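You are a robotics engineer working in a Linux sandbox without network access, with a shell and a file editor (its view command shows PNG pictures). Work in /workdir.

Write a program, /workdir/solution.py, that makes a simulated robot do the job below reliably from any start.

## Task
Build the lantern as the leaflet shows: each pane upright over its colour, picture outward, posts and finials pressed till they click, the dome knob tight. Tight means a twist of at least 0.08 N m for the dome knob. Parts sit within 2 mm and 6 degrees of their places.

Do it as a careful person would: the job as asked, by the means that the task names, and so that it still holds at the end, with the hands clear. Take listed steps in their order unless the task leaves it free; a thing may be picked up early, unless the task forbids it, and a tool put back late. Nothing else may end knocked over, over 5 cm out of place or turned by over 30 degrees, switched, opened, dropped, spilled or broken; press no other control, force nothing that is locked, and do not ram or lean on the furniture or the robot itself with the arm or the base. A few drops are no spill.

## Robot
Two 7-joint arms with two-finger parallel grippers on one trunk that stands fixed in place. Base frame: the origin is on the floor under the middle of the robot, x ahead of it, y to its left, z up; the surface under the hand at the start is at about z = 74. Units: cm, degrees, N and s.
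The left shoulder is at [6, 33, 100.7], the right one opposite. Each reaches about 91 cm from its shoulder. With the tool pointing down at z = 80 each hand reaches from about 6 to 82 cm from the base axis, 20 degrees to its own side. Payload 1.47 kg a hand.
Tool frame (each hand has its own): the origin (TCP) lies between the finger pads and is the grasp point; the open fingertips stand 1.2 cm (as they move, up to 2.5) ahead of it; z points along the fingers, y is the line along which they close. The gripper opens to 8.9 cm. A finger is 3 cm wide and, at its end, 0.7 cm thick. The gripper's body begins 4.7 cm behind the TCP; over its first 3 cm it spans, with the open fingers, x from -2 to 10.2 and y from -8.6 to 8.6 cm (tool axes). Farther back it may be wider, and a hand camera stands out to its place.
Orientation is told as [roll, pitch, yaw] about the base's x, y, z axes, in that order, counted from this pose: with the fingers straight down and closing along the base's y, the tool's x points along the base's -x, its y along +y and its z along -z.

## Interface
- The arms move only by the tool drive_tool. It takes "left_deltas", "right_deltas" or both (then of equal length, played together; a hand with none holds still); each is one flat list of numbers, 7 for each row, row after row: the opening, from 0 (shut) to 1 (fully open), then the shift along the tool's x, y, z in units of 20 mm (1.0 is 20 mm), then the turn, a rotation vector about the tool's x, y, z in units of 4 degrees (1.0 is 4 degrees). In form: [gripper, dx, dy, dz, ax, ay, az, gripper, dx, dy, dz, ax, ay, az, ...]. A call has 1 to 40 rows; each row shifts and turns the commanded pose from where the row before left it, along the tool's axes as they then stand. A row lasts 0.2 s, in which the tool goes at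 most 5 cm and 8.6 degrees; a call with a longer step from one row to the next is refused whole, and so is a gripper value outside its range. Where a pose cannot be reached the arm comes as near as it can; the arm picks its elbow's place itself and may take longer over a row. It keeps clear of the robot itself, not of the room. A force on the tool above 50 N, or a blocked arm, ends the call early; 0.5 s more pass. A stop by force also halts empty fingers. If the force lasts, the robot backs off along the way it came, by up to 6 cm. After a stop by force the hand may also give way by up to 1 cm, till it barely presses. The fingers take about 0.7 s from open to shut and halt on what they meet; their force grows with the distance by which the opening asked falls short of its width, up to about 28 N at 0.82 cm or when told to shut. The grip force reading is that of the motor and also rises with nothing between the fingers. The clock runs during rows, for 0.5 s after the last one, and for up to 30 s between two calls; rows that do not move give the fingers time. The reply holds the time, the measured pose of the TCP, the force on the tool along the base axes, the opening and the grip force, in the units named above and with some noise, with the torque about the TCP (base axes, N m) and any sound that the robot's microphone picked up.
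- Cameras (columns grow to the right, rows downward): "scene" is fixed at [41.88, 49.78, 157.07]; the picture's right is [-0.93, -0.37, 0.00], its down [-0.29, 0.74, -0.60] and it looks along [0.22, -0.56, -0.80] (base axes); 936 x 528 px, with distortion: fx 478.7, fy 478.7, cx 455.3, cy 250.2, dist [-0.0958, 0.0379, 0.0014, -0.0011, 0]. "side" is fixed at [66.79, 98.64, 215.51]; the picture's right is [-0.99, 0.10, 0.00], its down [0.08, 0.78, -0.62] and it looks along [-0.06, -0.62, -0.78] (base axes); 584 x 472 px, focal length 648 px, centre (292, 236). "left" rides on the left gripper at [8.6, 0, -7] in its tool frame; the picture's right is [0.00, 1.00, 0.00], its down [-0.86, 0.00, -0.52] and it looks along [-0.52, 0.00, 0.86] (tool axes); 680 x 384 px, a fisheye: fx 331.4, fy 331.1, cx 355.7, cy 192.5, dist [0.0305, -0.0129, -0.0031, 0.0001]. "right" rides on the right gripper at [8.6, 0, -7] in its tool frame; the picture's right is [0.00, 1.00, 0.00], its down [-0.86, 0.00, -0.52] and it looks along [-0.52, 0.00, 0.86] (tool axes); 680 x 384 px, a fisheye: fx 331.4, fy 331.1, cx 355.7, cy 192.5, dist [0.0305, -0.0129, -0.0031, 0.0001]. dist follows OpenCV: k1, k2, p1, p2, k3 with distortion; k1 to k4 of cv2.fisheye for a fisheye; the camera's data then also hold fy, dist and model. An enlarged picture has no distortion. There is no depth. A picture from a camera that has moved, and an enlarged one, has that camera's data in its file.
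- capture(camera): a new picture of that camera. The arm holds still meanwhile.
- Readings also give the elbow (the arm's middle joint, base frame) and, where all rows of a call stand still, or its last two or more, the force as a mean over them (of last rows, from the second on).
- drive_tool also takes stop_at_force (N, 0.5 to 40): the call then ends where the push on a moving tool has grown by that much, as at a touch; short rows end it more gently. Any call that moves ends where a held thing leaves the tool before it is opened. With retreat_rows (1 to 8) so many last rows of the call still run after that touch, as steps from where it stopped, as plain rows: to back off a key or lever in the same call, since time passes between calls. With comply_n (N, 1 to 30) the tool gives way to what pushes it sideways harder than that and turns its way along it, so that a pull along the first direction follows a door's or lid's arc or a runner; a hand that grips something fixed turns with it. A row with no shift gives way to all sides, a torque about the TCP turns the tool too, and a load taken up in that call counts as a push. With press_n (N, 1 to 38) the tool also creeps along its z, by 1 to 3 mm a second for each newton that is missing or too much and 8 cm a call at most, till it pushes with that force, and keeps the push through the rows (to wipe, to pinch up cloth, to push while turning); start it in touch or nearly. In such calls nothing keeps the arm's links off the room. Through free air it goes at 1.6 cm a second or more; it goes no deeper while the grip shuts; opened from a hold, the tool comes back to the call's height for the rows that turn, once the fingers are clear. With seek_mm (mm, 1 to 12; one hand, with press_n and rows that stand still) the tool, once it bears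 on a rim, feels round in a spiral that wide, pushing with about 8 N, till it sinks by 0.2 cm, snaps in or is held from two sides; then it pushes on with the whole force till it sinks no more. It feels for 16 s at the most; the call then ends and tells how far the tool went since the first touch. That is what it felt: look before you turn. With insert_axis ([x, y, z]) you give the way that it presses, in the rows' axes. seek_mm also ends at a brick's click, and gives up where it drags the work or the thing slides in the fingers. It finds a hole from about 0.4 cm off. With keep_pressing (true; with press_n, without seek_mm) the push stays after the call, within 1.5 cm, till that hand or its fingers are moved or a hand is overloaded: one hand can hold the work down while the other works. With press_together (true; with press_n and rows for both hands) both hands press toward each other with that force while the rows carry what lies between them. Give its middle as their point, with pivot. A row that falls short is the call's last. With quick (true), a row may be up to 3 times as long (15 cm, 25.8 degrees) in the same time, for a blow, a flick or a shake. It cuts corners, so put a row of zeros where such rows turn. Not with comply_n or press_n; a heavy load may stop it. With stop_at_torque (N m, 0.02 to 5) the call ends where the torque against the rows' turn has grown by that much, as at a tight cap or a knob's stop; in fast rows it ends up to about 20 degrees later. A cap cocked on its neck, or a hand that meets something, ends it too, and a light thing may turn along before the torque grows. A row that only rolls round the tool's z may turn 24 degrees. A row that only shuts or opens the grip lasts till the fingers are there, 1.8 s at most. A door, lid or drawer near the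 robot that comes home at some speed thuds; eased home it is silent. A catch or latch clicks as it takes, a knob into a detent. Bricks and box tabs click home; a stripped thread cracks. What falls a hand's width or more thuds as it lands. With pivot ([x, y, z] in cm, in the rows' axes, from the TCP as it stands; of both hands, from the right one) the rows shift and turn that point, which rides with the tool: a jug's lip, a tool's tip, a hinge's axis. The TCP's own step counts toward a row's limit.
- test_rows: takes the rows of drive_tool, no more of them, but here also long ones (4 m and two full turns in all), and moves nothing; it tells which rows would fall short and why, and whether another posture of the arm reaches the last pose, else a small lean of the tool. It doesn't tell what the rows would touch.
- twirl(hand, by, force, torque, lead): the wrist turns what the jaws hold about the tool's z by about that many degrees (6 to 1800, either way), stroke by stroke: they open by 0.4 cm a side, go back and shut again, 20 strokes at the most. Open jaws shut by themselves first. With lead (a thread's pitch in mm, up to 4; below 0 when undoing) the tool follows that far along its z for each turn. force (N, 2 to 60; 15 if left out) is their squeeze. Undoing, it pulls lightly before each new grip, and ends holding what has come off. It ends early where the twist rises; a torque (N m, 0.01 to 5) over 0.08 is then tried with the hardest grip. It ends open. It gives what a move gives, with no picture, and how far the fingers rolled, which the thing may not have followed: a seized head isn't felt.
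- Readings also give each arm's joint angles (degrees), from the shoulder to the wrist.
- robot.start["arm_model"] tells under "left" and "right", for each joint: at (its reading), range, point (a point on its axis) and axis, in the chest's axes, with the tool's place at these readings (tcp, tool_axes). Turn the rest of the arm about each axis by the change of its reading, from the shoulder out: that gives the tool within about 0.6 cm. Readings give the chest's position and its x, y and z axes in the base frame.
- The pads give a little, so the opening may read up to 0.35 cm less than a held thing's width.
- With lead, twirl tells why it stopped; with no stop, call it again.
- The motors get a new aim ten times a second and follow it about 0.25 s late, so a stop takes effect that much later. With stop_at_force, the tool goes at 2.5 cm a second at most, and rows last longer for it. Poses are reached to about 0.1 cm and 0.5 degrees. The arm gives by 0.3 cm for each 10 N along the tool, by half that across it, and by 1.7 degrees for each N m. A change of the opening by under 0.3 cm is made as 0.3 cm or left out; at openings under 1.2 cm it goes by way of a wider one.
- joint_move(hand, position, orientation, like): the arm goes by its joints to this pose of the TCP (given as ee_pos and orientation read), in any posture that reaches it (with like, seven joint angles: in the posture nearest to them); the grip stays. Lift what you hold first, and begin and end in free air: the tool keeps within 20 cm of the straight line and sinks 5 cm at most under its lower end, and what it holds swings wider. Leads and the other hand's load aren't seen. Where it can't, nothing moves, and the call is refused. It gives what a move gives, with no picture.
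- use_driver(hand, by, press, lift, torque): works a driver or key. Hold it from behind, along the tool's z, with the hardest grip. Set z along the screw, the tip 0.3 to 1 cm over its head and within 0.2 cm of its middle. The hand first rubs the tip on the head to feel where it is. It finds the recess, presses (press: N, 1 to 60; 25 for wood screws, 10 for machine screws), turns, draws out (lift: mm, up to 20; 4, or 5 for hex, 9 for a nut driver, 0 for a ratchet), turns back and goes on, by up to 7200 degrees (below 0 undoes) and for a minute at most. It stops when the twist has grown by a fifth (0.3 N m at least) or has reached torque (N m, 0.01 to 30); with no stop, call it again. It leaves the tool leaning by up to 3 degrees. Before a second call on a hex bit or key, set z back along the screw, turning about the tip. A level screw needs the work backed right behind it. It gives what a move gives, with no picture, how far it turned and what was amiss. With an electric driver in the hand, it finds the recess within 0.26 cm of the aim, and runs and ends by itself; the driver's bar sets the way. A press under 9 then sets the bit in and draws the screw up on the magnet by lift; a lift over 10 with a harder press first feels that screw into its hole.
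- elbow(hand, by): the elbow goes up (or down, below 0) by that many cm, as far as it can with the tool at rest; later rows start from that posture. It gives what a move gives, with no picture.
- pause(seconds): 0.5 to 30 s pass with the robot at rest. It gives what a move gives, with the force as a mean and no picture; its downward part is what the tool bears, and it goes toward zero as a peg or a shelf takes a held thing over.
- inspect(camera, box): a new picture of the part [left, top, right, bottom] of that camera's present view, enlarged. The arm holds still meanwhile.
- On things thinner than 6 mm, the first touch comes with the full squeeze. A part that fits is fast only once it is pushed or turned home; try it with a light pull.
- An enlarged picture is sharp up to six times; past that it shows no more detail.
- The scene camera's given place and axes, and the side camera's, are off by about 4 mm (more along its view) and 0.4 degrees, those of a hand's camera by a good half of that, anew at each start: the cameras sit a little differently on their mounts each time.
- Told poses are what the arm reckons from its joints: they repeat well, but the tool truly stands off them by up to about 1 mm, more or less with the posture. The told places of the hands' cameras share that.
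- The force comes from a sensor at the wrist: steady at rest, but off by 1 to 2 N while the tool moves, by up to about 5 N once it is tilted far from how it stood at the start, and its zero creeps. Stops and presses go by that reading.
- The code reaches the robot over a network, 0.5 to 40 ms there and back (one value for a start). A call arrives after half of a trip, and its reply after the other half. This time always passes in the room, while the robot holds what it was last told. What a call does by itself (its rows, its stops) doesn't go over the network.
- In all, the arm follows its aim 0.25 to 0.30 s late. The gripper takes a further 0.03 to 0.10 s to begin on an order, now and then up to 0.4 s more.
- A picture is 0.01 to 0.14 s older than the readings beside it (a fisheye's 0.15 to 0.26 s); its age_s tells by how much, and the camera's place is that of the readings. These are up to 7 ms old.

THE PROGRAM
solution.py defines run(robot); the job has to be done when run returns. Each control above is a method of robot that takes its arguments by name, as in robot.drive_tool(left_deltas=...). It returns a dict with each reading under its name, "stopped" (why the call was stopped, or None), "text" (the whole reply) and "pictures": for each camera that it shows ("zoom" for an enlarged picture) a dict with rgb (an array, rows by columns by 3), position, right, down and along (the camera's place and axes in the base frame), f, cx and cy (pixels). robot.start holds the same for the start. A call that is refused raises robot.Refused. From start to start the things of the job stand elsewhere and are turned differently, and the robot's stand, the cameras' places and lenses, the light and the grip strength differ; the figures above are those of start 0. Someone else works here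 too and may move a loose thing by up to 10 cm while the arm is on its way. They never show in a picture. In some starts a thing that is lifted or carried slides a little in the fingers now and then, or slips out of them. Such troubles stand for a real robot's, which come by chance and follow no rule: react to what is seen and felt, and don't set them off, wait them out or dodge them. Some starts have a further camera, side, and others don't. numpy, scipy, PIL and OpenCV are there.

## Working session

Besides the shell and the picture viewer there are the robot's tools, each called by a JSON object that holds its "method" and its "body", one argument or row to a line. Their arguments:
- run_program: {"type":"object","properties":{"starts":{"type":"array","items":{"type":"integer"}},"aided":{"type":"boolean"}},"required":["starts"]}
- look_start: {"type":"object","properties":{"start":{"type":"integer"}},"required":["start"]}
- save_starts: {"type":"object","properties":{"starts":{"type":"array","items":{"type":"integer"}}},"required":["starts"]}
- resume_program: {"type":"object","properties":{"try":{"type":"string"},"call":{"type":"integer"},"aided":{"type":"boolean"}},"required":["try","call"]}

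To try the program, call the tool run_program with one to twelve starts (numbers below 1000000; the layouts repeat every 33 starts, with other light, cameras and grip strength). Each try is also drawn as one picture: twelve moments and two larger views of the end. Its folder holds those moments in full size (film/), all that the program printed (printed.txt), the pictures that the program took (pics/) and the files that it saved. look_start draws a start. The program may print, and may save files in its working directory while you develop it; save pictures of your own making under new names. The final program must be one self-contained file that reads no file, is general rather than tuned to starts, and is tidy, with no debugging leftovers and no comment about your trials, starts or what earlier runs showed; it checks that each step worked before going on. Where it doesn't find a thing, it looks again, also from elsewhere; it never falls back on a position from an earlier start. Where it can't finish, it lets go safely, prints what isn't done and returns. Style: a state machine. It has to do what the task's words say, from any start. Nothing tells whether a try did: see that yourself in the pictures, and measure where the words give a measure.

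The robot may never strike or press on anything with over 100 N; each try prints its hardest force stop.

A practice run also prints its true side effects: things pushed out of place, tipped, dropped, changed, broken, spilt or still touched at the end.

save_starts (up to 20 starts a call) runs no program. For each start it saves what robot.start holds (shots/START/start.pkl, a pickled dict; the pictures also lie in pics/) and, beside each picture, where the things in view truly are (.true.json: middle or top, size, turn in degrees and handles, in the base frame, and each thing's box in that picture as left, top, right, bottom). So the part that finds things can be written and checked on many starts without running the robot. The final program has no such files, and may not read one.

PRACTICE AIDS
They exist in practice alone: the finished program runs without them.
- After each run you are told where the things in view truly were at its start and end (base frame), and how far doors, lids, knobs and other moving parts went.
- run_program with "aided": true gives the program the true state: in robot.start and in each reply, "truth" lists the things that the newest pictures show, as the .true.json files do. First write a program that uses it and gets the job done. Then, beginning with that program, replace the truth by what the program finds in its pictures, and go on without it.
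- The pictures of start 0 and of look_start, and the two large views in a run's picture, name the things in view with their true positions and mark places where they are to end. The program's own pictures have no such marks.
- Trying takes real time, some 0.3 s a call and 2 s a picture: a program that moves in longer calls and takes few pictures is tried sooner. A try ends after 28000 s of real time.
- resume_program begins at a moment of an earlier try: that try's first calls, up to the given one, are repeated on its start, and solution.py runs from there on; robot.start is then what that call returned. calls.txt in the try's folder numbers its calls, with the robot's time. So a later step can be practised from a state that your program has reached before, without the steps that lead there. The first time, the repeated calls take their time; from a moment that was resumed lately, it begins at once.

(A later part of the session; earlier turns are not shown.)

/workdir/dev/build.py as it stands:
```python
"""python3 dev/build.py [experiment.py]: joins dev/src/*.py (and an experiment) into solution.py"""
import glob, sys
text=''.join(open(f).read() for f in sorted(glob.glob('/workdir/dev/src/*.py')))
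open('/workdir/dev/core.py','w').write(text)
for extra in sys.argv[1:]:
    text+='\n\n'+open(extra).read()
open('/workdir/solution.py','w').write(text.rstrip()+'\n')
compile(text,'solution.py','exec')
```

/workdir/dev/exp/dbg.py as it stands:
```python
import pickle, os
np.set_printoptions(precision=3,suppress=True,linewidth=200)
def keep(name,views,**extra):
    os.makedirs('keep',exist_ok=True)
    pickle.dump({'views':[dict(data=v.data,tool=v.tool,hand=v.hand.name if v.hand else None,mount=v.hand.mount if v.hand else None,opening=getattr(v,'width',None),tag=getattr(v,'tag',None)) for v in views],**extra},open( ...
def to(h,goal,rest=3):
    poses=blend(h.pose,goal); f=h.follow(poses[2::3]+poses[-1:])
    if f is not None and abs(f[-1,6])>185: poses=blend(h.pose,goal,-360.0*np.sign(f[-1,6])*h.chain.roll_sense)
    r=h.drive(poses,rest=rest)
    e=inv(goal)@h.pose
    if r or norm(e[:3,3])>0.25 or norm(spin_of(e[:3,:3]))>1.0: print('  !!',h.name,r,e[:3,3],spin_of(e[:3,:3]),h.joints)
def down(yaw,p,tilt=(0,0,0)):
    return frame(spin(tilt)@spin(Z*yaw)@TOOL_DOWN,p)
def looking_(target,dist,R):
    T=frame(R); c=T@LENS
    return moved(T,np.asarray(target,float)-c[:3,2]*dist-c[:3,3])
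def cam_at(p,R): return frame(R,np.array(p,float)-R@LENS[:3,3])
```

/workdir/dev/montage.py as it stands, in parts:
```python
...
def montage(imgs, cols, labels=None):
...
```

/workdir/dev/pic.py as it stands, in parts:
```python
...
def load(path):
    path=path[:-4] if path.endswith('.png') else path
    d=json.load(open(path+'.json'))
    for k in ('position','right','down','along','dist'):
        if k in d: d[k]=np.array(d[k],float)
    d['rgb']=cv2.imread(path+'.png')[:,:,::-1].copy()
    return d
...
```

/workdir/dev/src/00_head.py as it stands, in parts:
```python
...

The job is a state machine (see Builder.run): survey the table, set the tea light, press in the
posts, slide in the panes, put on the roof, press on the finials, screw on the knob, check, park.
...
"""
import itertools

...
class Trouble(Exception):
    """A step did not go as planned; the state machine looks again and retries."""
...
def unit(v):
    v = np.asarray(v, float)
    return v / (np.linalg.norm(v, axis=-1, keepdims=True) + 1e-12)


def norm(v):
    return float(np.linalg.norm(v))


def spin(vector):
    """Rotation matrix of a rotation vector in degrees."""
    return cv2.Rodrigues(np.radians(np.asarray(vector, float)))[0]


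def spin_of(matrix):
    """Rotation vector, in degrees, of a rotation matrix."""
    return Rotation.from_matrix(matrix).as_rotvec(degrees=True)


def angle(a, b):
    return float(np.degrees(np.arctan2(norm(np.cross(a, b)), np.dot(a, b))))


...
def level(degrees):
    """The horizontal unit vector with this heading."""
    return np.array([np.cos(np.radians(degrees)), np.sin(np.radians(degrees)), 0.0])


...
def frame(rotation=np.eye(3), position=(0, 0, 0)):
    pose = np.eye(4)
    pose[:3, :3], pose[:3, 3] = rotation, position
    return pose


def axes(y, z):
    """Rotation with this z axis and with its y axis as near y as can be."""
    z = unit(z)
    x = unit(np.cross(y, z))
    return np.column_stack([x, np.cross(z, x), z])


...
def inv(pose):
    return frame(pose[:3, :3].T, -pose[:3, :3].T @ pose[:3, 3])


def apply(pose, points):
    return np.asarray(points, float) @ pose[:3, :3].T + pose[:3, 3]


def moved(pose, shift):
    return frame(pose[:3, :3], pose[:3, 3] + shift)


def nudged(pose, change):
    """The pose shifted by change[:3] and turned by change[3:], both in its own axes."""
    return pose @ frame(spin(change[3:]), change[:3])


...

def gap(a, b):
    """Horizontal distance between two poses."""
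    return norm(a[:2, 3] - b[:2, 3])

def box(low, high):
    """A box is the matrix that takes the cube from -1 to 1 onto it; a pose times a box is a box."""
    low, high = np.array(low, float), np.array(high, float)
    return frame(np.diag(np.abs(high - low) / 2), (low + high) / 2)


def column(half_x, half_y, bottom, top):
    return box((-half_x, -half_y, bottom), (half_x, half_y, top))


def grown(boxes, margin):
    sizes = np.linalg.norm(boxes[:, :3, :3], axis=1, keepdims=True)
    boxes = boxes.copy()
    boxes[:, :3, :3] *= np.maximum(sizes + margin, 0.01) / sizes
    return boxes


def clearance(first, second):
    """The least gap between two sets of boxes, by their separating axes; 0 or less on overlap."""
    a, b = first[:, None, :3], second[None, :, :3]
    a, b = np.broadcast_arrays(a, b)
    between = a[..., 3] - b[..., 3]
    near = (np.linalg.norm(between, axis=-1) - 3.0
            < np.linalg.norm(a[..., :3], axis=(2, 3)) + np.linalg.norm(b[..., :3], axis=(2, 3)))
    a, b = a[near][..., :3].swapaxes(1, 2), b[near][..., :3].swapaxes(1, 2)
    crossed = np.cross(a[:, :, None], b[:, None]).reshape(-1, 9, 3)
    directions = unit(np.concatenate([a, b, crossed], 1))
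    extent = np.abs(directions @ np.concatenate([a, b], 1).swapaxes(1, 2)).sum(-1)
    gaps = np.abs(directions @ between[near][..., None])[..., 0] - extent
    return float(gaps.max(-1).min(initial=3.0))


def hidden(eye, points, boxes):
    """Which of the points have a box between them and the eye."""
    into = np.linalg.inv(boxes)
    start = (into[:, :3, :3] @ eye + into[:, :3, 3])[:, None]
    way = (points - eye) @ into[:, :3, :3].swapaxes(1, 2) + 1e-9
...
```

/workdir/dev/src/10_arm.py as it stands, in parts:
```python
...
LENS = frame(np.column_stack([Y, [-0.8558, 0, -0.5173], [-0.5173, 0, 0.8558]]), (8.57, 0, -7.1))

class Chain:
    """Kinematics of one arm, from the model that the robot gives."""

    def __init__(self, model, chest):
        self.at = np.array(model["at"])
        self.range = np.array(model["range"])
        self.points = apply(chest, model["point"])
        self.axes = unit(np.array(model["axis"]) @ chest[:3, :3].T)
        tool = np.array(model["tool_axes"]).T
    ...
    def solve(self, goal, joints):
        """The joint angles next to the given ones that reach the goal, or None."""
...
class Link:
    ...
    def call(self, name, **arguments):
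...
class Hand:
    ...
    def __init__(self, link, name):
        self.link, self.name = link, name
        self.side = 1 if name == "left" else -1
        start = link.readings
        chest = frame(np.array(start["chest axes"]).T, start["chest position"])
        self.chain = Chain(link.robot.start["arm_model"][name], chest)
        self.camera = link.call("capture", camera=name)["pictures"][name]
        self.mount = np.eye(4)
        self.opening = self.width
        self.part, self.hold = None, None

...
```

View /workdir/view/a.png

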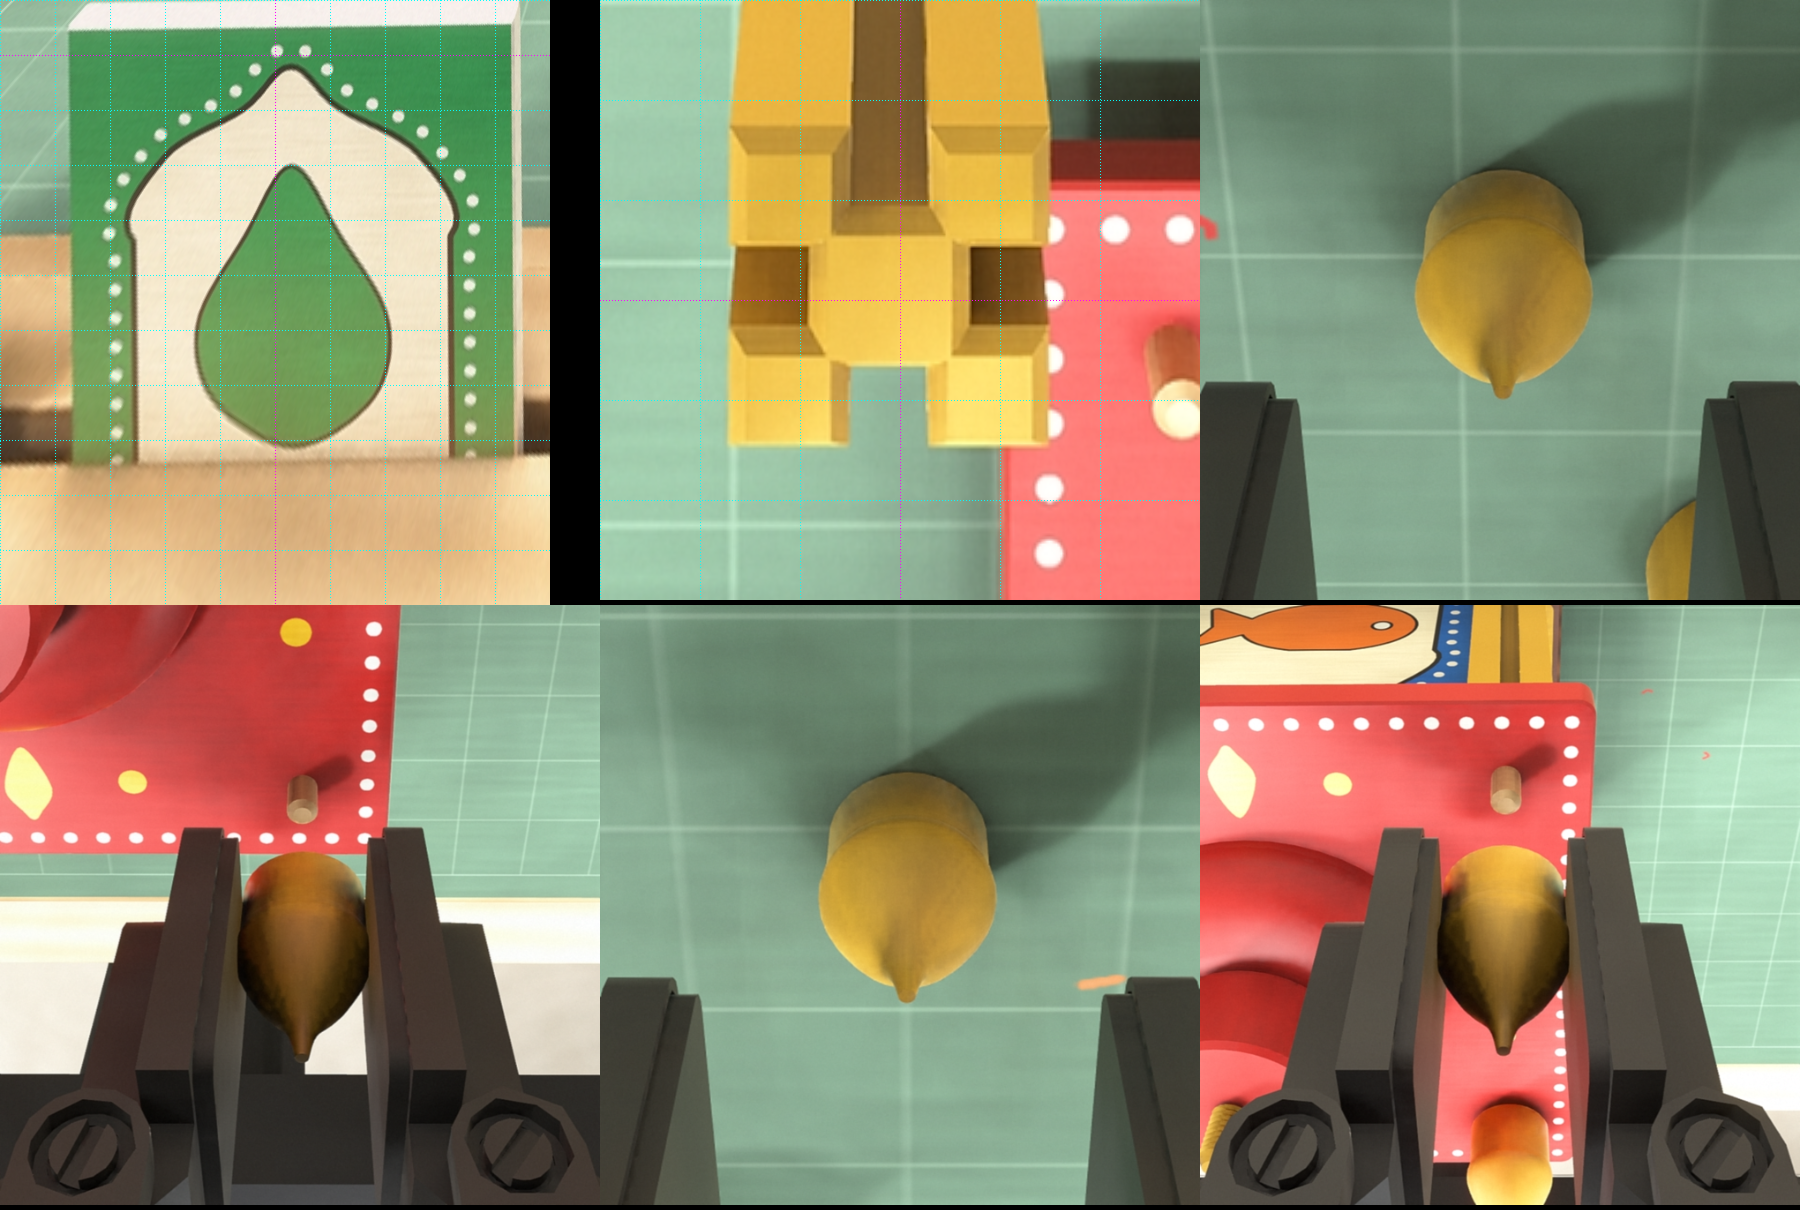

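```bash
cd /workdir; python3 - <<'E'
import re
p='dev/src/00_head.py'; s=open(p).read()
i=s.index('def gap(a, b):')
s=s[:i]+'''def gap(a, b):
    """Horizontal distance between two poses."""
    return norm(a[:2, 3] - b[:2, 3])


def ramp(value, off, on):
    return np.clip((value - off) / (on - off), 0, 1)


def box(low, high):
    """A box is the matrix that takes the cube from -1 to 1 onto it; a pose times a box is a box."""
    low, high = np.array(low, float), np.array(high, float)
    return frame(np.diag(np.abs(high - low) / 2), (low + high) / 2)


def column(half_x, half_y, bottom, top):
    return box((-half_x, -half_y, bottom), (half_x, half_y, top))


def grown(boxes, margin):
    sizes = np.linalg.norm(boxes[:, :3, :3], axis=1, keepdims=True)
    boxes = boxes.copy()
    boxes[:, :3, :3] *= np.maximum(sizes + margin, 0.01) / sizes
    return boxes


def clearance(first, second):
    """The least gap between two sets of boxes, by their separating axes, up to 3 cm."""
    a, b = first[:, :3], second[:, :3]
    between = a[:, None, :, 3] - b[None, :, :, 3]
    spans = np.abs(a[:, None, :, :3]).sum(-1) + np.abs(b[None, :, :, :3]).sum(-1)
    i, j = np.nonzero((np.abs(between) < spans + 3.0).all(-1))
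    a, b = a[i, :, :3].swapaxes(1, 2), b[j, :, :3].swapaxes(1, 2)
    crossed = np.cross(a[:, :, None], b[:, None]).reshape(-1, 9, 3)
    directions = unit(np.concatenate([a, b, crossed + 1e-6 * a[:, :1]], 1))
    extents = np.abs(directions @ np.concatenate([a, b], 1).swapaxes(1, 2)).sum(-1)
    gaps = np.abs(directions @ between[i, j][..., None])[..., 0] - extents
    return float(gaps.max(-1).min(initial=3.0))


def hidden(eye, points, boxes, inside=True):
    """Which of the points lie behind one of the boxes, or inside one."""
    into = np.linalg.inv(boxes)
    start = (into[:, :3, :3] @ eye + into[:, :3, 3])[:, None]
    way = (points - eye) @ into[:, :3, :3].swapaxes(1, 2) + 1e-9
    one, other = (-1 - start) / way, (1 - start) / way
    enter, leave = np.minimum(one, other).max(-1), np.maximum(one, other).min(-1)
    return ((enter < leave) & (enter > 0) & ((enter if inside else leave) < 1)).any(0)

'''
open(p,'w').write(s)

p='dev/src/10_arm.py'; s=open(p).read()
s=s.replace('''class Chain:''','''def fingertip(opening):
    """How far ahead of the TCP the fingertips stand."""
    return float(np.sqrt(5.5 ** 2 - (opening / 2 - 0.9) ** 2) - 3.0)


def gripper(opening):
    """The gripper as boxes in the tool frame. The first SEEN_BOXES show in its camera's pictures."""
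    tip, half = fingertip(opening), opening / 2
    finger = [(1.5, 0.0, 0.7, -3.9, 0.0), (0.75, 0.7, 1.35, -3.9, -0.8),
              (1.3, 0.2, 2.6, -5.8, -3.7), (1.3, 2.0, 5.2, -10.5, -5.3)]
    boxes = [box((-x, side * (half + inner), tip + back), (x, side * (half + outer), tip + front))
             for x, inner, outer, back, front in finger for side in (-1, 1)]
    boxes += [column(2.6, 5.2, -8.0, -4.7), column(3.75, 5.2, -19.0, -8.0),
              column(5.0, 5.0, -30.0, -19.0), box((-5.5, -1.6, -12.2), (-3.2, 1.6, -7.8)),
              box((7.3, -2.2, -10.2), (11.1, 2.2, -6.2)), box((3.7, -1.0, -13.0), (8.0, 1.0, -9.0))]
    return np.array(boxes)


SEEN_BOXES = 9


class Chain:''')
s=s.replace('''        self.mount = np.eye(4)
''','''        self.mount, self.gain = np.eye(4), np.ones(3)
''')
open(p,'w').write(s)
E
cat > dev/src/20_view.py <<'E'


# ---------------------------------------------------------------------------------------------
# Pictures
# ---------------------------------------------------------------------------------------------

MAT_COLOUR = np.array([0.79, 1.0, 0.83])

# How much a pixel has of each tint, from its channels as shares of the brightest one.
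TINTS = {
    "gold": lambda r, g, b, light: ramp(np.minimum(r, g) - b, 0.25, 0.38),
    "yellow": lambda r, g, b, light: ramp(np.minimum(r, g) - b, 0.1, 0.2) * ramp(g, 0.66, 0.76),
    "red": lambda r, g, b, light: ramp(r - g - 1.5 * np.maximum(g - b, 0), 0.22, 0.38),
    "blue": lambda r, g, b, light: ramp(b - r, 0.15, 0.3) * ramp(b - g, 0.0, 0.1),
    "green": lambda r, g, b, light: ramp(g - r, 0.25, 0.36) * ramp(g - b, 0.0, 0.1),
    "brown": lambda r, g, b, light: ramp(r - g, 0.15, 0.22) * ramp(r - g, 0.55, 0.45),
    "wood": lambda r, g, b, light: ramp(r - b, 0.08, 0.16) * ramp(r - g, 0.36, 0.26),
    "mat": lambda r, g, b, light: ramp(g - r, 0.03, 0.1) * ramp(g - b, 0.0, 0.05),
    "white": lambda r, g, b, light: ramp(np.ptp([r, g, b], 0), 0.15, 0.07) * ramp(light, 0.25, 0.4),
}


class View:
    """A picture by a hand's camera. The camera's pose is corrected by the hand's mount."""

    def __init__(self, picture, hand):
        self.picture, self.hand, self.tool = picture, hand, hand.pose
        self.fingers = self.tool @ gripper(hand.width)[:SEEN_BOXES]
        self.maps = {}

    @property
    def pose(self):
        return self.tool @ LENS @ self.hand.mount

    @property
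    def eye(self):
        return self.pose[:3, 3]

    def map(self, name):
        """The picture in balanced colours ("colour"), or how much of a tint each pixel has."""
        if name == "colour" and name not in self.maps:
            smooth = cv2.GaussianBlur(self.picture["rgb"].astype(np.float32), (0, 0), 0.8)
            gain = self.hand.gain.astype(np.float32)
            self.maps[name] = np.minimum(smooth * gain / 255, gain.min())
        elif name not in self.maps:
            light = self.map("colour").max(-1)
            shares = np.moveaxis(self.map("colour"), -1, 0) / (light + 0.04)
            self.maps[name] = TINTS[name](*shares, light)
        return self.maps[name]

    def pixels(self, points):
        return lens_pixels(self.picture, apply(inv(self.pose), points))

    def shows(self, pixels, margin):
        size = np.array(self.picture["rgb"].shape[1::-1])
        return ((pixels >= margin) & (pixels <= size - 1 - margin)).all(-1)

    def paint(self, mask, boxes):
        """Clears the mask where the picture shows these boxes."""
        ring = along_sides([(-1, -1), (1, -1), (1, 1), (-1, 1)], 6)
        faces = [np.insert(ring, axis, side, axis=1) for axis in range(3) for side in (-1, 1)]
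        for one in boxes:
            for face in self.pixels(apply(one, faces)):
                cv2.fillPoly(mask, [np.round(face).astype(np.int32)], 0)


def along_sides(corners, count):
    """So many points on each side of a polygon."""
    corners = np.array(corners, float)
    points = np.linspace(corners, np.roll(corners, -1, 0), count, endpoint=False, axis=1)
    return points.reshape(-1, corners.shape[-1])


def lens_pixels(camera, points):
    """Pixel coordinates of points that are given in the camera's own axes."""
    x, y, z = np.moveaxis(points, -1, 0)
    radius = np.hypot(x, y) + 1e-9
    theta = np.arctan2(radius, z)
    if camera.get("model") == "fisheye":
        bent = theta * np.polyval([*camera["dist"][::-1], 1.0], np.minimum(theta, 1.3) ** 2)
    else:
        bent = np.tan(np.minimum(theta, 1.45))
    return np.stack([camera["cx"] + camera["f"] * x * bent / radius,
                     camera["cy"] + camera.get("fy", camera["f"]) * y * bent / radius], -1)


def sample(image, pixels, border=cv2.BORDER_REPLICATE):
    """The image's values at a grid of pixel coordinates."""
    return cv2.remap(image, pixels.astype(np.float32), None, cv2.INTER_LINEAR, borderMode=border)


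def white_balance(views):
    """The gains that give the mat its known colour in these pictures of one camera."""
    pixels = np.concatenate([view.picture["rgb"].reshape(-1, 3) for view in views]).astype(float)
    greenish = pixels[(pixels[:, 1] > 1.07 * pixels[:, [0, 2]].max(1)) & (pixels[:, 1] > 50)]
    if len(greenish) < 1000:
        raise Trouble("the mat is not to be seen")
    colour = np.median(greenish, 0)
    return MAT_COLOUR * colour[1] / colour


def snap(hand):
    return View(hand.link.call("capture", camera=hand.name)["pictures"][hand.name], hand)


def zoom(hand, points, margin=1.0):
    """An enlarged picture by the hand's camera of the points and so many cm around them."""
    camera = hand.camera
    local = apply(inv(hand.pose @ LENS @ hand.mount), np.reshape(points, (-1, 3)))
    pixels = lens_pixels(camera, local)
    pad = margin * camera["f"] / np.linalg.norm(local, axis=1).min()
    height, width = camera["rgb"].shape[:2]
    low = np.clip(pixels.min(0) - pad, 0, [width - 40, height - 40])
    high = np.clip(pixels.max(0) + pad, low + 40, [width, height])
    reply = hand.link.call("inspect", camera=hand.name, box=[int(v) for v in (*low, *high)])
    return View(reply["pictures"]["zoom"], hand)
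E
cat > dev/src/30_shapes.py <<'E'


# ---------------------------------------------------------------------------------------------
# Models of the things. Each has its origin in the middle of its underside, and z up.
# ---------------------------------------------------------------------------------------------

@dataclass
class Shape:
    """What a kind of thing looks like and how much room it takes."""

    name: str
    boxes: list
    edges: list = ()
    width: float = 0.0
    profile: list = None

    def __post_init__(self):
        self.boxes = np.array(self.boxes)
        self.middle = self.boxes[0][:3, 3]


@dataclass(eq=False)
class Thing:
    """A thing in the room. A part that is built in has its seat: its pose on the base."""

    shape: Shape
    pose: np.ndarray = None
    seat: np.ndarray = None

    @property
    def boxes(self):
        return self.pose @ self.shape.boxes

    @property
    def middle(self):
        return apply(self.pose, self.shape.middle)

    @property
    def corners(self):
        cube = np.array(list(itertools.product((-1, 1), repeat=3)))
        return np.concatenate([apply(one, cube) for one in self.boxes])

    @property
    def tilt(self):
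        return angle(self.pose[:3, 2], Z)


def edge_samples(starts, ends, one, other, centre):
    """Points along edges, each with the normals of the edge's two faces and the way inward."""
    samples = []
    for start, end, first, second in zip(*(np.reshape(a, (-1, 3)) for a in (starts, ends, one, other))):
        length = norm(end - start)
        count = 1 if length < 0.28 else max(4, int(np.sqrt(length) * 7))
        for share in (np.arange(count) + 0.75) / (count + 0.5):
            point = start + share * (end - start)
            samples.append([point, first, second, centre - point])
    return np.array(samples)


def loft(tint, rings):
    """The edges of a body that is spanned by rings of corners, the lowest ring first."""
    rings = np.array(rings, float)
    after = np.roll(rings, -1, 1)
    sides = after - rings
    faces = unit(np.cross(sides[:-1] + sides[1:], rings[1:] - rings[:-1]))
    cap = np.broadcast_to(Z, rings[:1].shape)
    layers = np.concatenate([-cap, faces, cap])
    return tint, edge_samples([*rings, *rings[:-1]], [*after, *rings[1:]], [*layers[:-1], *faces],
                              [*layers[1:], *np.roll(faces, 1, 1)], rings.mean((0, 1)))


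def rectangle(half_x, half_y, z=0.0):
    return np.array([(-half_x, -half_y, z), (half_x, -half_y, z),
                     (half_x, half_y, z), (-half_x, half_y, z)])


def circle(radius, z=0.0, sides=48):
    return np.array([radius * level(360 * k / sides) + z * Z for k in range(sides)])


def block(tint, half_x, half_y, bottom, top):
    return loft(tint, [rectangle(half_x, half_y, bottom), rectangle(half_x, half_y, top)])


def revolved(tint, profile):
    return loft(tint, [circle(radius, z) for z, radius in profile])


def marking(tint, corners, place):
    """The outline of a patch of colour in the plane z = 0 of the place."""
    starts = apply(place, corners + 0.01 * Z)
    ends, normal = np.roll(starts, -1, 0), place[:3, 2]
    outward = 1e-3 * unit(np.cross(ends - starts, normal))
    return tint, edge_samples(starts, ends, outward + normal, outward - normal, starts.mean(0))


def turned(degrees, position=(0, 0, 0)):
    return frame(spin(Z * degrees), position)


SIDES = {"blue": 0, "green": 90, "red": 180, "yellow": 270}
QUARTERS = [turned(degrees) for degrees in SIDES.values()]
CORNER = 4.7
MAT_THICKNESS = 0.8

MAT = Shape("mat", [column(16.5, 33.5, 0.0, MAT_THICKNESS)],
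            [marking("mat", rectangle(16.5, 33.5), turned(0, Z * MAT_THICKNESS))])
TABLE = Shape("table", [column(90.0, 120.0, -5.0, 0.0)])
LEAFLET = Shape("leaflet", [frame(spin(Y * 15)) @ box((-0.5, -23, 0), (14, 23, 32))])
POST_RACK = Shape("post rack", [column(2.4, 10.4, 0.0, 1.5)], [block("wood", 2.4, 10.4, 0.0, 1.5)])
PANE_RACK = Shape("pane rack", [column(2.6, 10.8, 0.0, 0.6), box((0.3, -10.8, 0), (1.4, 10.8, 2.2)),
                                box((-1.4, -10.8, 0), (-0.3, 10.8, 2.2))],
                  [block("wood", 2.6, 10.8, 0.0, 0.6)])

BASE = Shape("base", [column(6.2, 6.2, 0.0, 2.0)],
             [marking(tint, rectangle(0.456, 3.5), turned(side) @ turned(0, (5.5, 0, 2.0)))
              for tint, side in SIDES.items()])

TEA_LIGHT_PROFILE = [(0.0, 1.9), (2.05, 1.9)]
TEA_LIGHT = Shape("tea light", [column(1.9, 1.9, 0.0, 2.05), column(0.5, 0.5, 2.05, 3.7)],
                  [revolved("white", TEA_LIGHT_PROFILE)], 3.75, TEA_LIGHT_PROFILE)


def post_edges():
    """The outline of a post, without the ends of its grooves."""
    tint, samples = loft("gold", [rectangle(half, half, z) for z, half in ((0, 0.8), (9.85, 0.8), (10, 0.72))])
    return [(tint, samples[np.abs(samples[:, 0, :2]).min(1) > 0.3])]


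POST = Shape("post", [column(0.8, 0.8, 0.0, 10.0), column(0.55, 0.55, -0.9, 0.0)], post_edges(), 1.6)


def pane_shape(colour):
    """A pane. Its picture faces along x."""
    picture = frame(np.column_stack([Y, Z, X]), (0.15, 0, 4.95))
    end = frame(np.column_stack([X, -Z, Y]), (0, 4.25, 4.95))
    edges = [block(None, 0.15, 4.25, 0.0, 9.9),
             marking("gold" if colour == "yellow" else colour, rectangle(4.25, 4.95), picture),
             marking("white", rectangle(0.15, 4.25), turned(0, Z * 9.9)),
             *(marking("white", rectangle(0.15, 4.95), half @ end) for half in QUARTERS[::2])]
    return Shape(f"{colour} pane", [column(0.15, 4.25, 0.0, 9.9)], edges, 0.3)


PANES = {colour: pane_shape(colour) for colour in ("green", "blue", "red", "yellow")}

ROOF = Shape("roof", [column(6.2, 6.2, 0.8, 1.4), column(3.7, 3.7, 0.0, 0.8), column(3.0, 3.0, 1.4, 3.0),
                      column(1.7, 1.7, 3.0, 4.6), column(0.3, 0.3, 4.6, 5.6)],
             [block("red", 6.2, 6.2, 0.8, 1.4),
              *(marking("yellow", circle(0.25, sides=8), quarter @ turned(0, (4.66, y, 1.4)))
                for quarter in QUARTERS for y in (-1.82, 1.82)),
              *(marking("white", circle(0.125, sides=4), quarter @ turned(0, (5.86, y, 1.4)))
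                for quarter in QUARTERS for y in np.linspace(-5.86, 5.86, 21)[1:])], 3.4)

FINIAL_PROFILE = [(0.0, 0.78), (0.1, 0.85), (0.55, 0.85), (1.0, 0.85), (1.2, 0.9), (1.45, 0.84),
                  (1.7, 0.72), (1.95, 0.57), (2.22, 0.36), (2.45, 0.19), (2.68, 0.11), (2.8, 0.08)]
FINIAL = Shape("finial", [column(0.85, 0.85, 0.0, 1.9), column(0.4, 0.4, 1.9, 2.8)],
               [revolved("gold", FINIAL_PROFILE)], 1.75, FINIAL_PROFILE)

KNOB_PROFILE = [(0.0, 1.3), (0.1, 1.37), (1.5, 1.37), (1.75, 1.4), (2.05, 1.3), (2.5, 1.0),
                (2.9, 0.7), (3.25, 0.3), (3.6, 0.17), (3.8, 0.1)]
KNOB = Shape("dome knob", [column(1.37, 1.37, 0.0, 2.6), column(0.7, 0.7, 2.6, 3.8)],
             [revolved("gold", KNOB_PROFILE)], 2.8, KNOB_PROFILE)
E
cat > dev/src/40_fit.py <<'E'


# ---------------------------------------------------------------------------------------------
# Fitting models to pictures
# ---------------------------------------------------------------------------------------------

NO_BOXES = np.zeros((0, 4, 4))


def outline(thing, view, blockers):
    """For each tint, the points of the thing's outline that the view shows, with their normals."""
    blockers = np.concatenate([grown(view.fingers, 0.08), blockers])
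    own = grown(thing.boxes, 0.004) if thing.shape.profile is None else NO_BOXES
    for tint in {tint for tint, _ in thing.shape.edges}:
        samples = np.concatenate([part for name, part in thing.shape.edges if name == tint])
        points, one, other, inward = (samples @ thing.pose[:3, :3].T).swapaxes(0, 1)
        points = points + thing.pose[:3, 3]
        rays = points - view.eye
        first, second = (one * rays).sum(1, keepdims=True), (other * rays).sum(1, keepdims=True)
        normals = unit(np.abs(second) * one + np.abs(first) * other)
        pixel = np.linalg.norm(rays, axis=1) / view.picture["f"]
        room = -(inward * normals).sum(1) / pixel
        keep = np.flatnonzero(((first * second)[:, 0] < 0) & (room > 1.5))
        keep = keep[view.shows(view.pixels(points[keep]), 4)
                    & ~hidden(view.eye, points[keep], blockers)
                    & ~hidden(view.eye, points[keep], own, inside=False)]
        if len(keep):
            yield tint, points[keep], normals[keep], pixel[keep]


def edges_near(view, tint, points, normals, pixel, reach):
    """The three likeliest edges across the outline at each point: offsets in pixels, and scores."""
    steps = np.arange(-reach - 4, reach + 5)
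    pixels = view.pixels(points[:, None] + (normals * pixel[:, None])[:, None] * steps[:, None])
    colours = sample(view.map("colour"), pixels)
    change = (np.linalg.norm(colours[:, 2:] - colours[:, :-2], axis=-1)
              / (colours[:, 1:-1].max(-1) + 0.2))
    before, here, after = change[:, 2:-4], change[:, 3:-3], change[:, 4:-2]
    scores = (here > before) * (here >= after) * here ** 2 / (here ** 2 + 0.07 ** 2)
    if tint:
        amount = sample(view.map(tint), pixels)
        inner, outer = np.maximum(amount[:, :-8], amount[:, 2:-6]), amount[:, 8:]
        scores *= (0.3 + 0.7 * inner) * (1 - 0.6 * outer)
    else:
        scores *= 0.7
    offsets = steps[4:-4] + 0.5 * (after - before) / np.maximum(2 * here - before - after, 1e-6)
    best = np.argsort(-scores * np.exp(-0.5 * (steps[4:-4] / reach) ** 2), axis=1)[:, :3]
    return np.take_along_axis(offsets, best, 1), np.take_along_axis(scores, best, 1)


def measure(things, views, blockers, pivot, sigma):
    """Edges near the things' outlines, and how the outlines move with the unknowns of refine."""
    found = []
    for view, thing in itertools.product(views, things):
        others = [other.boxes for other in things if other is not thing]
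        for tint, points, normals, pixel in outline(thing, view, np.concatenate([blockers, *others])):
            columns = []
            for place, sign in ((pivot, 1), (view.pose, -1)):
                arms, ways = apply(inv(place), points), sign * normals @ place[:3, :3]
                columns += [ways, np.radians(np.cross(arms, ways))]
            slopes = np.column_stack([np.hstack(columns) / pixel[:, None], np.ones(len(points))])
            reach = int(np.clip(2.5 * np.linalg.norm(slopes * sigma, axis=1).max(), 4, 120))
            found.append((slopes, *edges_near(view, tint, points, normals, pixel, reach)))
    return [np.concatenate(part) for part in zip(*found)]


def agreement(slopes, offsets, scores, changes, blur):
    """How well each point of the outline lies on an edge, for each of the changes."""
    misses = (changes @ slopes.T)[..., None] - offsets
    return scores * np.exp(-0.5 * (misses / blur) ** 2)


def refine(things, views, blockers, pivot, sigma, mount=np.zeros(6), rounds=3):
    """Moves the things as one body until their outlines lie on edges of the pictures.

    The unknowns are a shift and a turn in the pivot's axes, with the spreads sigma; a correction
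    of the camera's mount, with the spreads mount; and a swelling of the outline by blur. Tells
    what share of the outline lies on edges of the right tint in the end.
    """
    sigma = np.r_[sigma, mount, 0.6] + 1e-6
    total, support = np.zeros(13), 0.0
    for narrow in (1.0, 0.25, 0.08)[:rounds]:
        found = measure(things, views, blockers, pivot, sigma * narrow)
        if not found or len(found[0]) < 12:
            return 0.0
        slopes, offsets, scores = found
        spread = np.linalg.norm(slopes * sigma * narrow, axis=1, keepdims=True)
        draws = np.random.default_rng(0).normal(size=(1500, 13))
        few = slice(None, None, 1 + len(slopes) // 150)
        fits = agreement(slopes[few], offsets[few], scores[few], draws * sigma * narrow,
                         0.3 * spread[few] + 1.0).max(-1).mean(-1)
        odds = fits - 0.01 * ((draws * narrow + total / sigma) ** 2).sum(1)
        change = draws[np.argmax(odds)] * sigma * narrow
        for share in (0.3, 0.3, 0.2, 0.2, 0.1, 0.1, 0.05, 0.0, 0.0):
            blur = share * spread + 1.2
            weights = agreement(slopes, offsets, scores, change, blur)
            weights *= scores / (weights.sum(1, keepdims=True) + 0.15) / blur ** 2
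            weights *= min(1.0, 120 * len(views) / len(slopes))
            matrix = (slopes.T * weights.sum(1)) @ slopes + np.diag(sigma ** -2)
            change = np.linalg.solve(matrix, slopes.T @ (weights * offsets).sum(1) - total / sigma ** 2)
        support = agreement(slopes, offsets, scores, change, 1.5).max(-1).mean()
        total[:12] += change[:12]
        motion = nudged(pivot, change[:6]) @ inv(pivot)
        for thing in things:
            thing.pose = motion @ thing.pose
        pivot = moved(pivot, pivot[:3, :3] @ change[:3])
        views[0].hand.mount = nudged(views[0].hand.mount, change[6:12])
    return float(support)
E
sed -i 's/^import itertools$/import itertools\nfrom dataclasses import dataclass/; /least_squares/d' dev/src/00_head.py
cat > dev/off.py <<'E'
"""offline helpers"""
import sys,pickle,json,glob,time; sys.path.insert(0,'/workdir/dev')
from core import *
from montage import montage
np.set_printoptions(precision=3,suppress=True,linewidth=200)
class FH:
    def __init__(s,name,pose,mount=None,opening=8.9): s.name=name; s.side=1 if name=='left' else -1; s.pose=pose; s.mount=np.eye(4) if mount is None else mount; s.width=opening; s.gain=np.ones(3)
def loadkeep(path):
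    d=pickle.load(open(path,'rb')); hands={}; out=[]
    for v in d['views']:
        if v['hand']:
            h=hands.setdefault(v['hand'],FH(v['hand'],v['tool'],v['mount'])); h.pose=v['tool']; h.width=v.get('opening') or 0.0
            if v.get('gain') is not None: h.gain=v['gain']
            w=View(v['data'],h); w.tag=v.get('tag'); w.rgb=v['data']['rgb']; w.width=h.width; out.append(w)
    d['hands']=hands
    return out,d
def draw(v,things,blockers=NO_BOXES,im=None,col=(255,0,255),r=1,scale=1):
    if im is None: im=cv2.resize(v.picture['rgb'][:,:,::-1],None,fx=scale,fy=scale,interpolation=cv2.INTER_CUBIC)
    for t in things:
        others=[o.boxes for o in things if o is not t]
        for tint,pts,n,px in outline(t,v,np.concatenate([blockers,*others])):
            for u in (v.pixels(pts)+.5)*scale-.5: cv2.circle(im,(int(round(u[0]*16)),int(round(u[1]*16))),int(16*r),col,-1,cv2.LINE_AA,4)
    return im
def delta(a,b):
    e=inv(a)@b; return np.r_[e[:3,3],spin_of(e[:3,:3])]
def orth(v,O,e1,e2,a,b,ppc,grid=0.5):
    A=np.arange(a[0],a[1],1/ppc)+0.5/ppc; B=np.arange(b[0],b[1],1/ppc)+0.5/ppc
    G=np.asarray(O,float)+A[None,:,None]*e1+B[:,None,None]*e2
    px=v.pixels(G); im=sample(v.picture['rgb'],px)[:,:,::-1].copy(); im[~v.shows(px,0)]=0
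    for g in np.arange(np.ceil(a[0]/grid)*grid,a[1],grid): im[::3,min(im.shape[1]-1,int((g-a[0])*ppc))]=(255,255,0) if abs(g)>1e-6 else (255,0,255)
    for g in np.arange(np.ceil(b[0]/grid)*grid,b[1],grid): im[min(im.shape[0]-1,int((g-b[0])*ppc)),::3]=(255,255,0) if abs(g)>1e-6 else (255,0,255)
    return im
E
python3 dev/build.py dev/exp/dbg.py dev/exp/gather.py; cat > /tmp/a.py <<'E'
import sys; sys.path.insert(0,'/workdir/dev')
import time; t=time.time()
from off import *
print(time.time()-t)
ims=[]
for s in (103,118,122,125,130,131):
    vs,d=loadkeep(f'runs/019_start{s}/keep/gather.pkl'); b=d['base']
    for name,h in d['hands'].items():
        h.gain=white_balance([v for v in vs if v.hand is h and v.tag=='wide'])
        cv=[v for v in vs if v.hand is h and v.tag=='calib']
        base=Thing(BASE,turned(0,(b[0],b[1],74.8))); p0=base.pose
        t=time.time()
        q=refine([base],cv,NO_BOXES,base.pose,[.3,.3,.2,.3,.3,1.5],[.2,.2,.3,.4,.4,.4])
        q2=refine([base],cv,NO_BOXES,base.pose,[.3,.3,.2,.3,.3,1.5],[.2,.2,.3,.4,.4,.4])
        print(s,name,round(q,2),round(q2,2),delta(p0,base.pose),delta(np.eye(4),h.mount),round(time.time()-t,2))
        if s==122: ims+=[draw(v,[base]) for v in cv[:3]]
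cv2.imwrite('view/a.png',montage(ims,3))
E
python3 /tmp/a.py
```

```text
1.4527919292449951
103 right 0.84 0.84 [ 0.013  0.021  0.001 -0.034 -0.078  0.432] [-0.211 -0.032  0.005 -0.097  0.742 -0.333] 1.34
103 left 0.86 0.86 [-0.006  0.036  0.005  0.363 -0.097 -0.571] [ 0.493 -0.037 -0.208 -0.362 -0.244  0.895] 0.7
118 right 0.88 0.88 [ 0.016  0.023 -0.129  0.011 -0.037 -0.191] [ 0.075  0.065 -0.193 -0.272 -0.34   0.137] 0.75
118 left 0.81 0.81 [ 0.031 -0.017 -0.07  -0.124 -0.106  0.203] [ 0.056 -0.109  0.47  -0.105  0.121 -0.09 ] 0.87
122 right 0.83 0.83 [ 0.007  0.028 -0.169 -0.208  0.07   0.668] [-0.088 -0.136  0.086  0.155  0.633 -0.547] 1.46
122 left 0.81 0.81 [-0.085 -0.064 -0.141 -0.005  0.096 -0.3  ] [ 0.096 -0.058 -0.233 -0.121 -0.165  0.228] 1.18
125 right 0.82 0.82 [-0.091  0.031 -0.073  0.083  0.072 -0.004] [-0.013 -0.139  0.303 -0.239 -0.306  0.028] 0.98
125 left 0.86 0.86 [ 0.016  0.005  0.036  0.19  -0.067 -0.537] [ 0.212 -0.236 -0.468 -0.105 -0.264  0.325] 0.75
130 right 0.81 0.82 [-0.037  0.043 -0.019 -0.197 -0.117  0.466] [-0.274 -0.045  0.528  0.059  0.46  -0.517] 1.3
130 left 0.85 0.85 [-0.044 -0.13  -0.109 -0.202  0.023  0.452] [-0.129 -0.209 -0.374  0.212  0.607 -0.739] 0.82
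131 right 0.86 0.86 [ 0.047  0.042 -0.125  0.156 -0.032  0.013] [ 0.06  -0.13  -0.308  0.048 -0.044  0.221] 0.69
131 left 0.88 0.88 [-0.041 -0.009 -0.004  0.068 -0.069 -0.408] [ 0.095 -0.112 -0.161 -0.067 -0.144  0.296] 0.9
```

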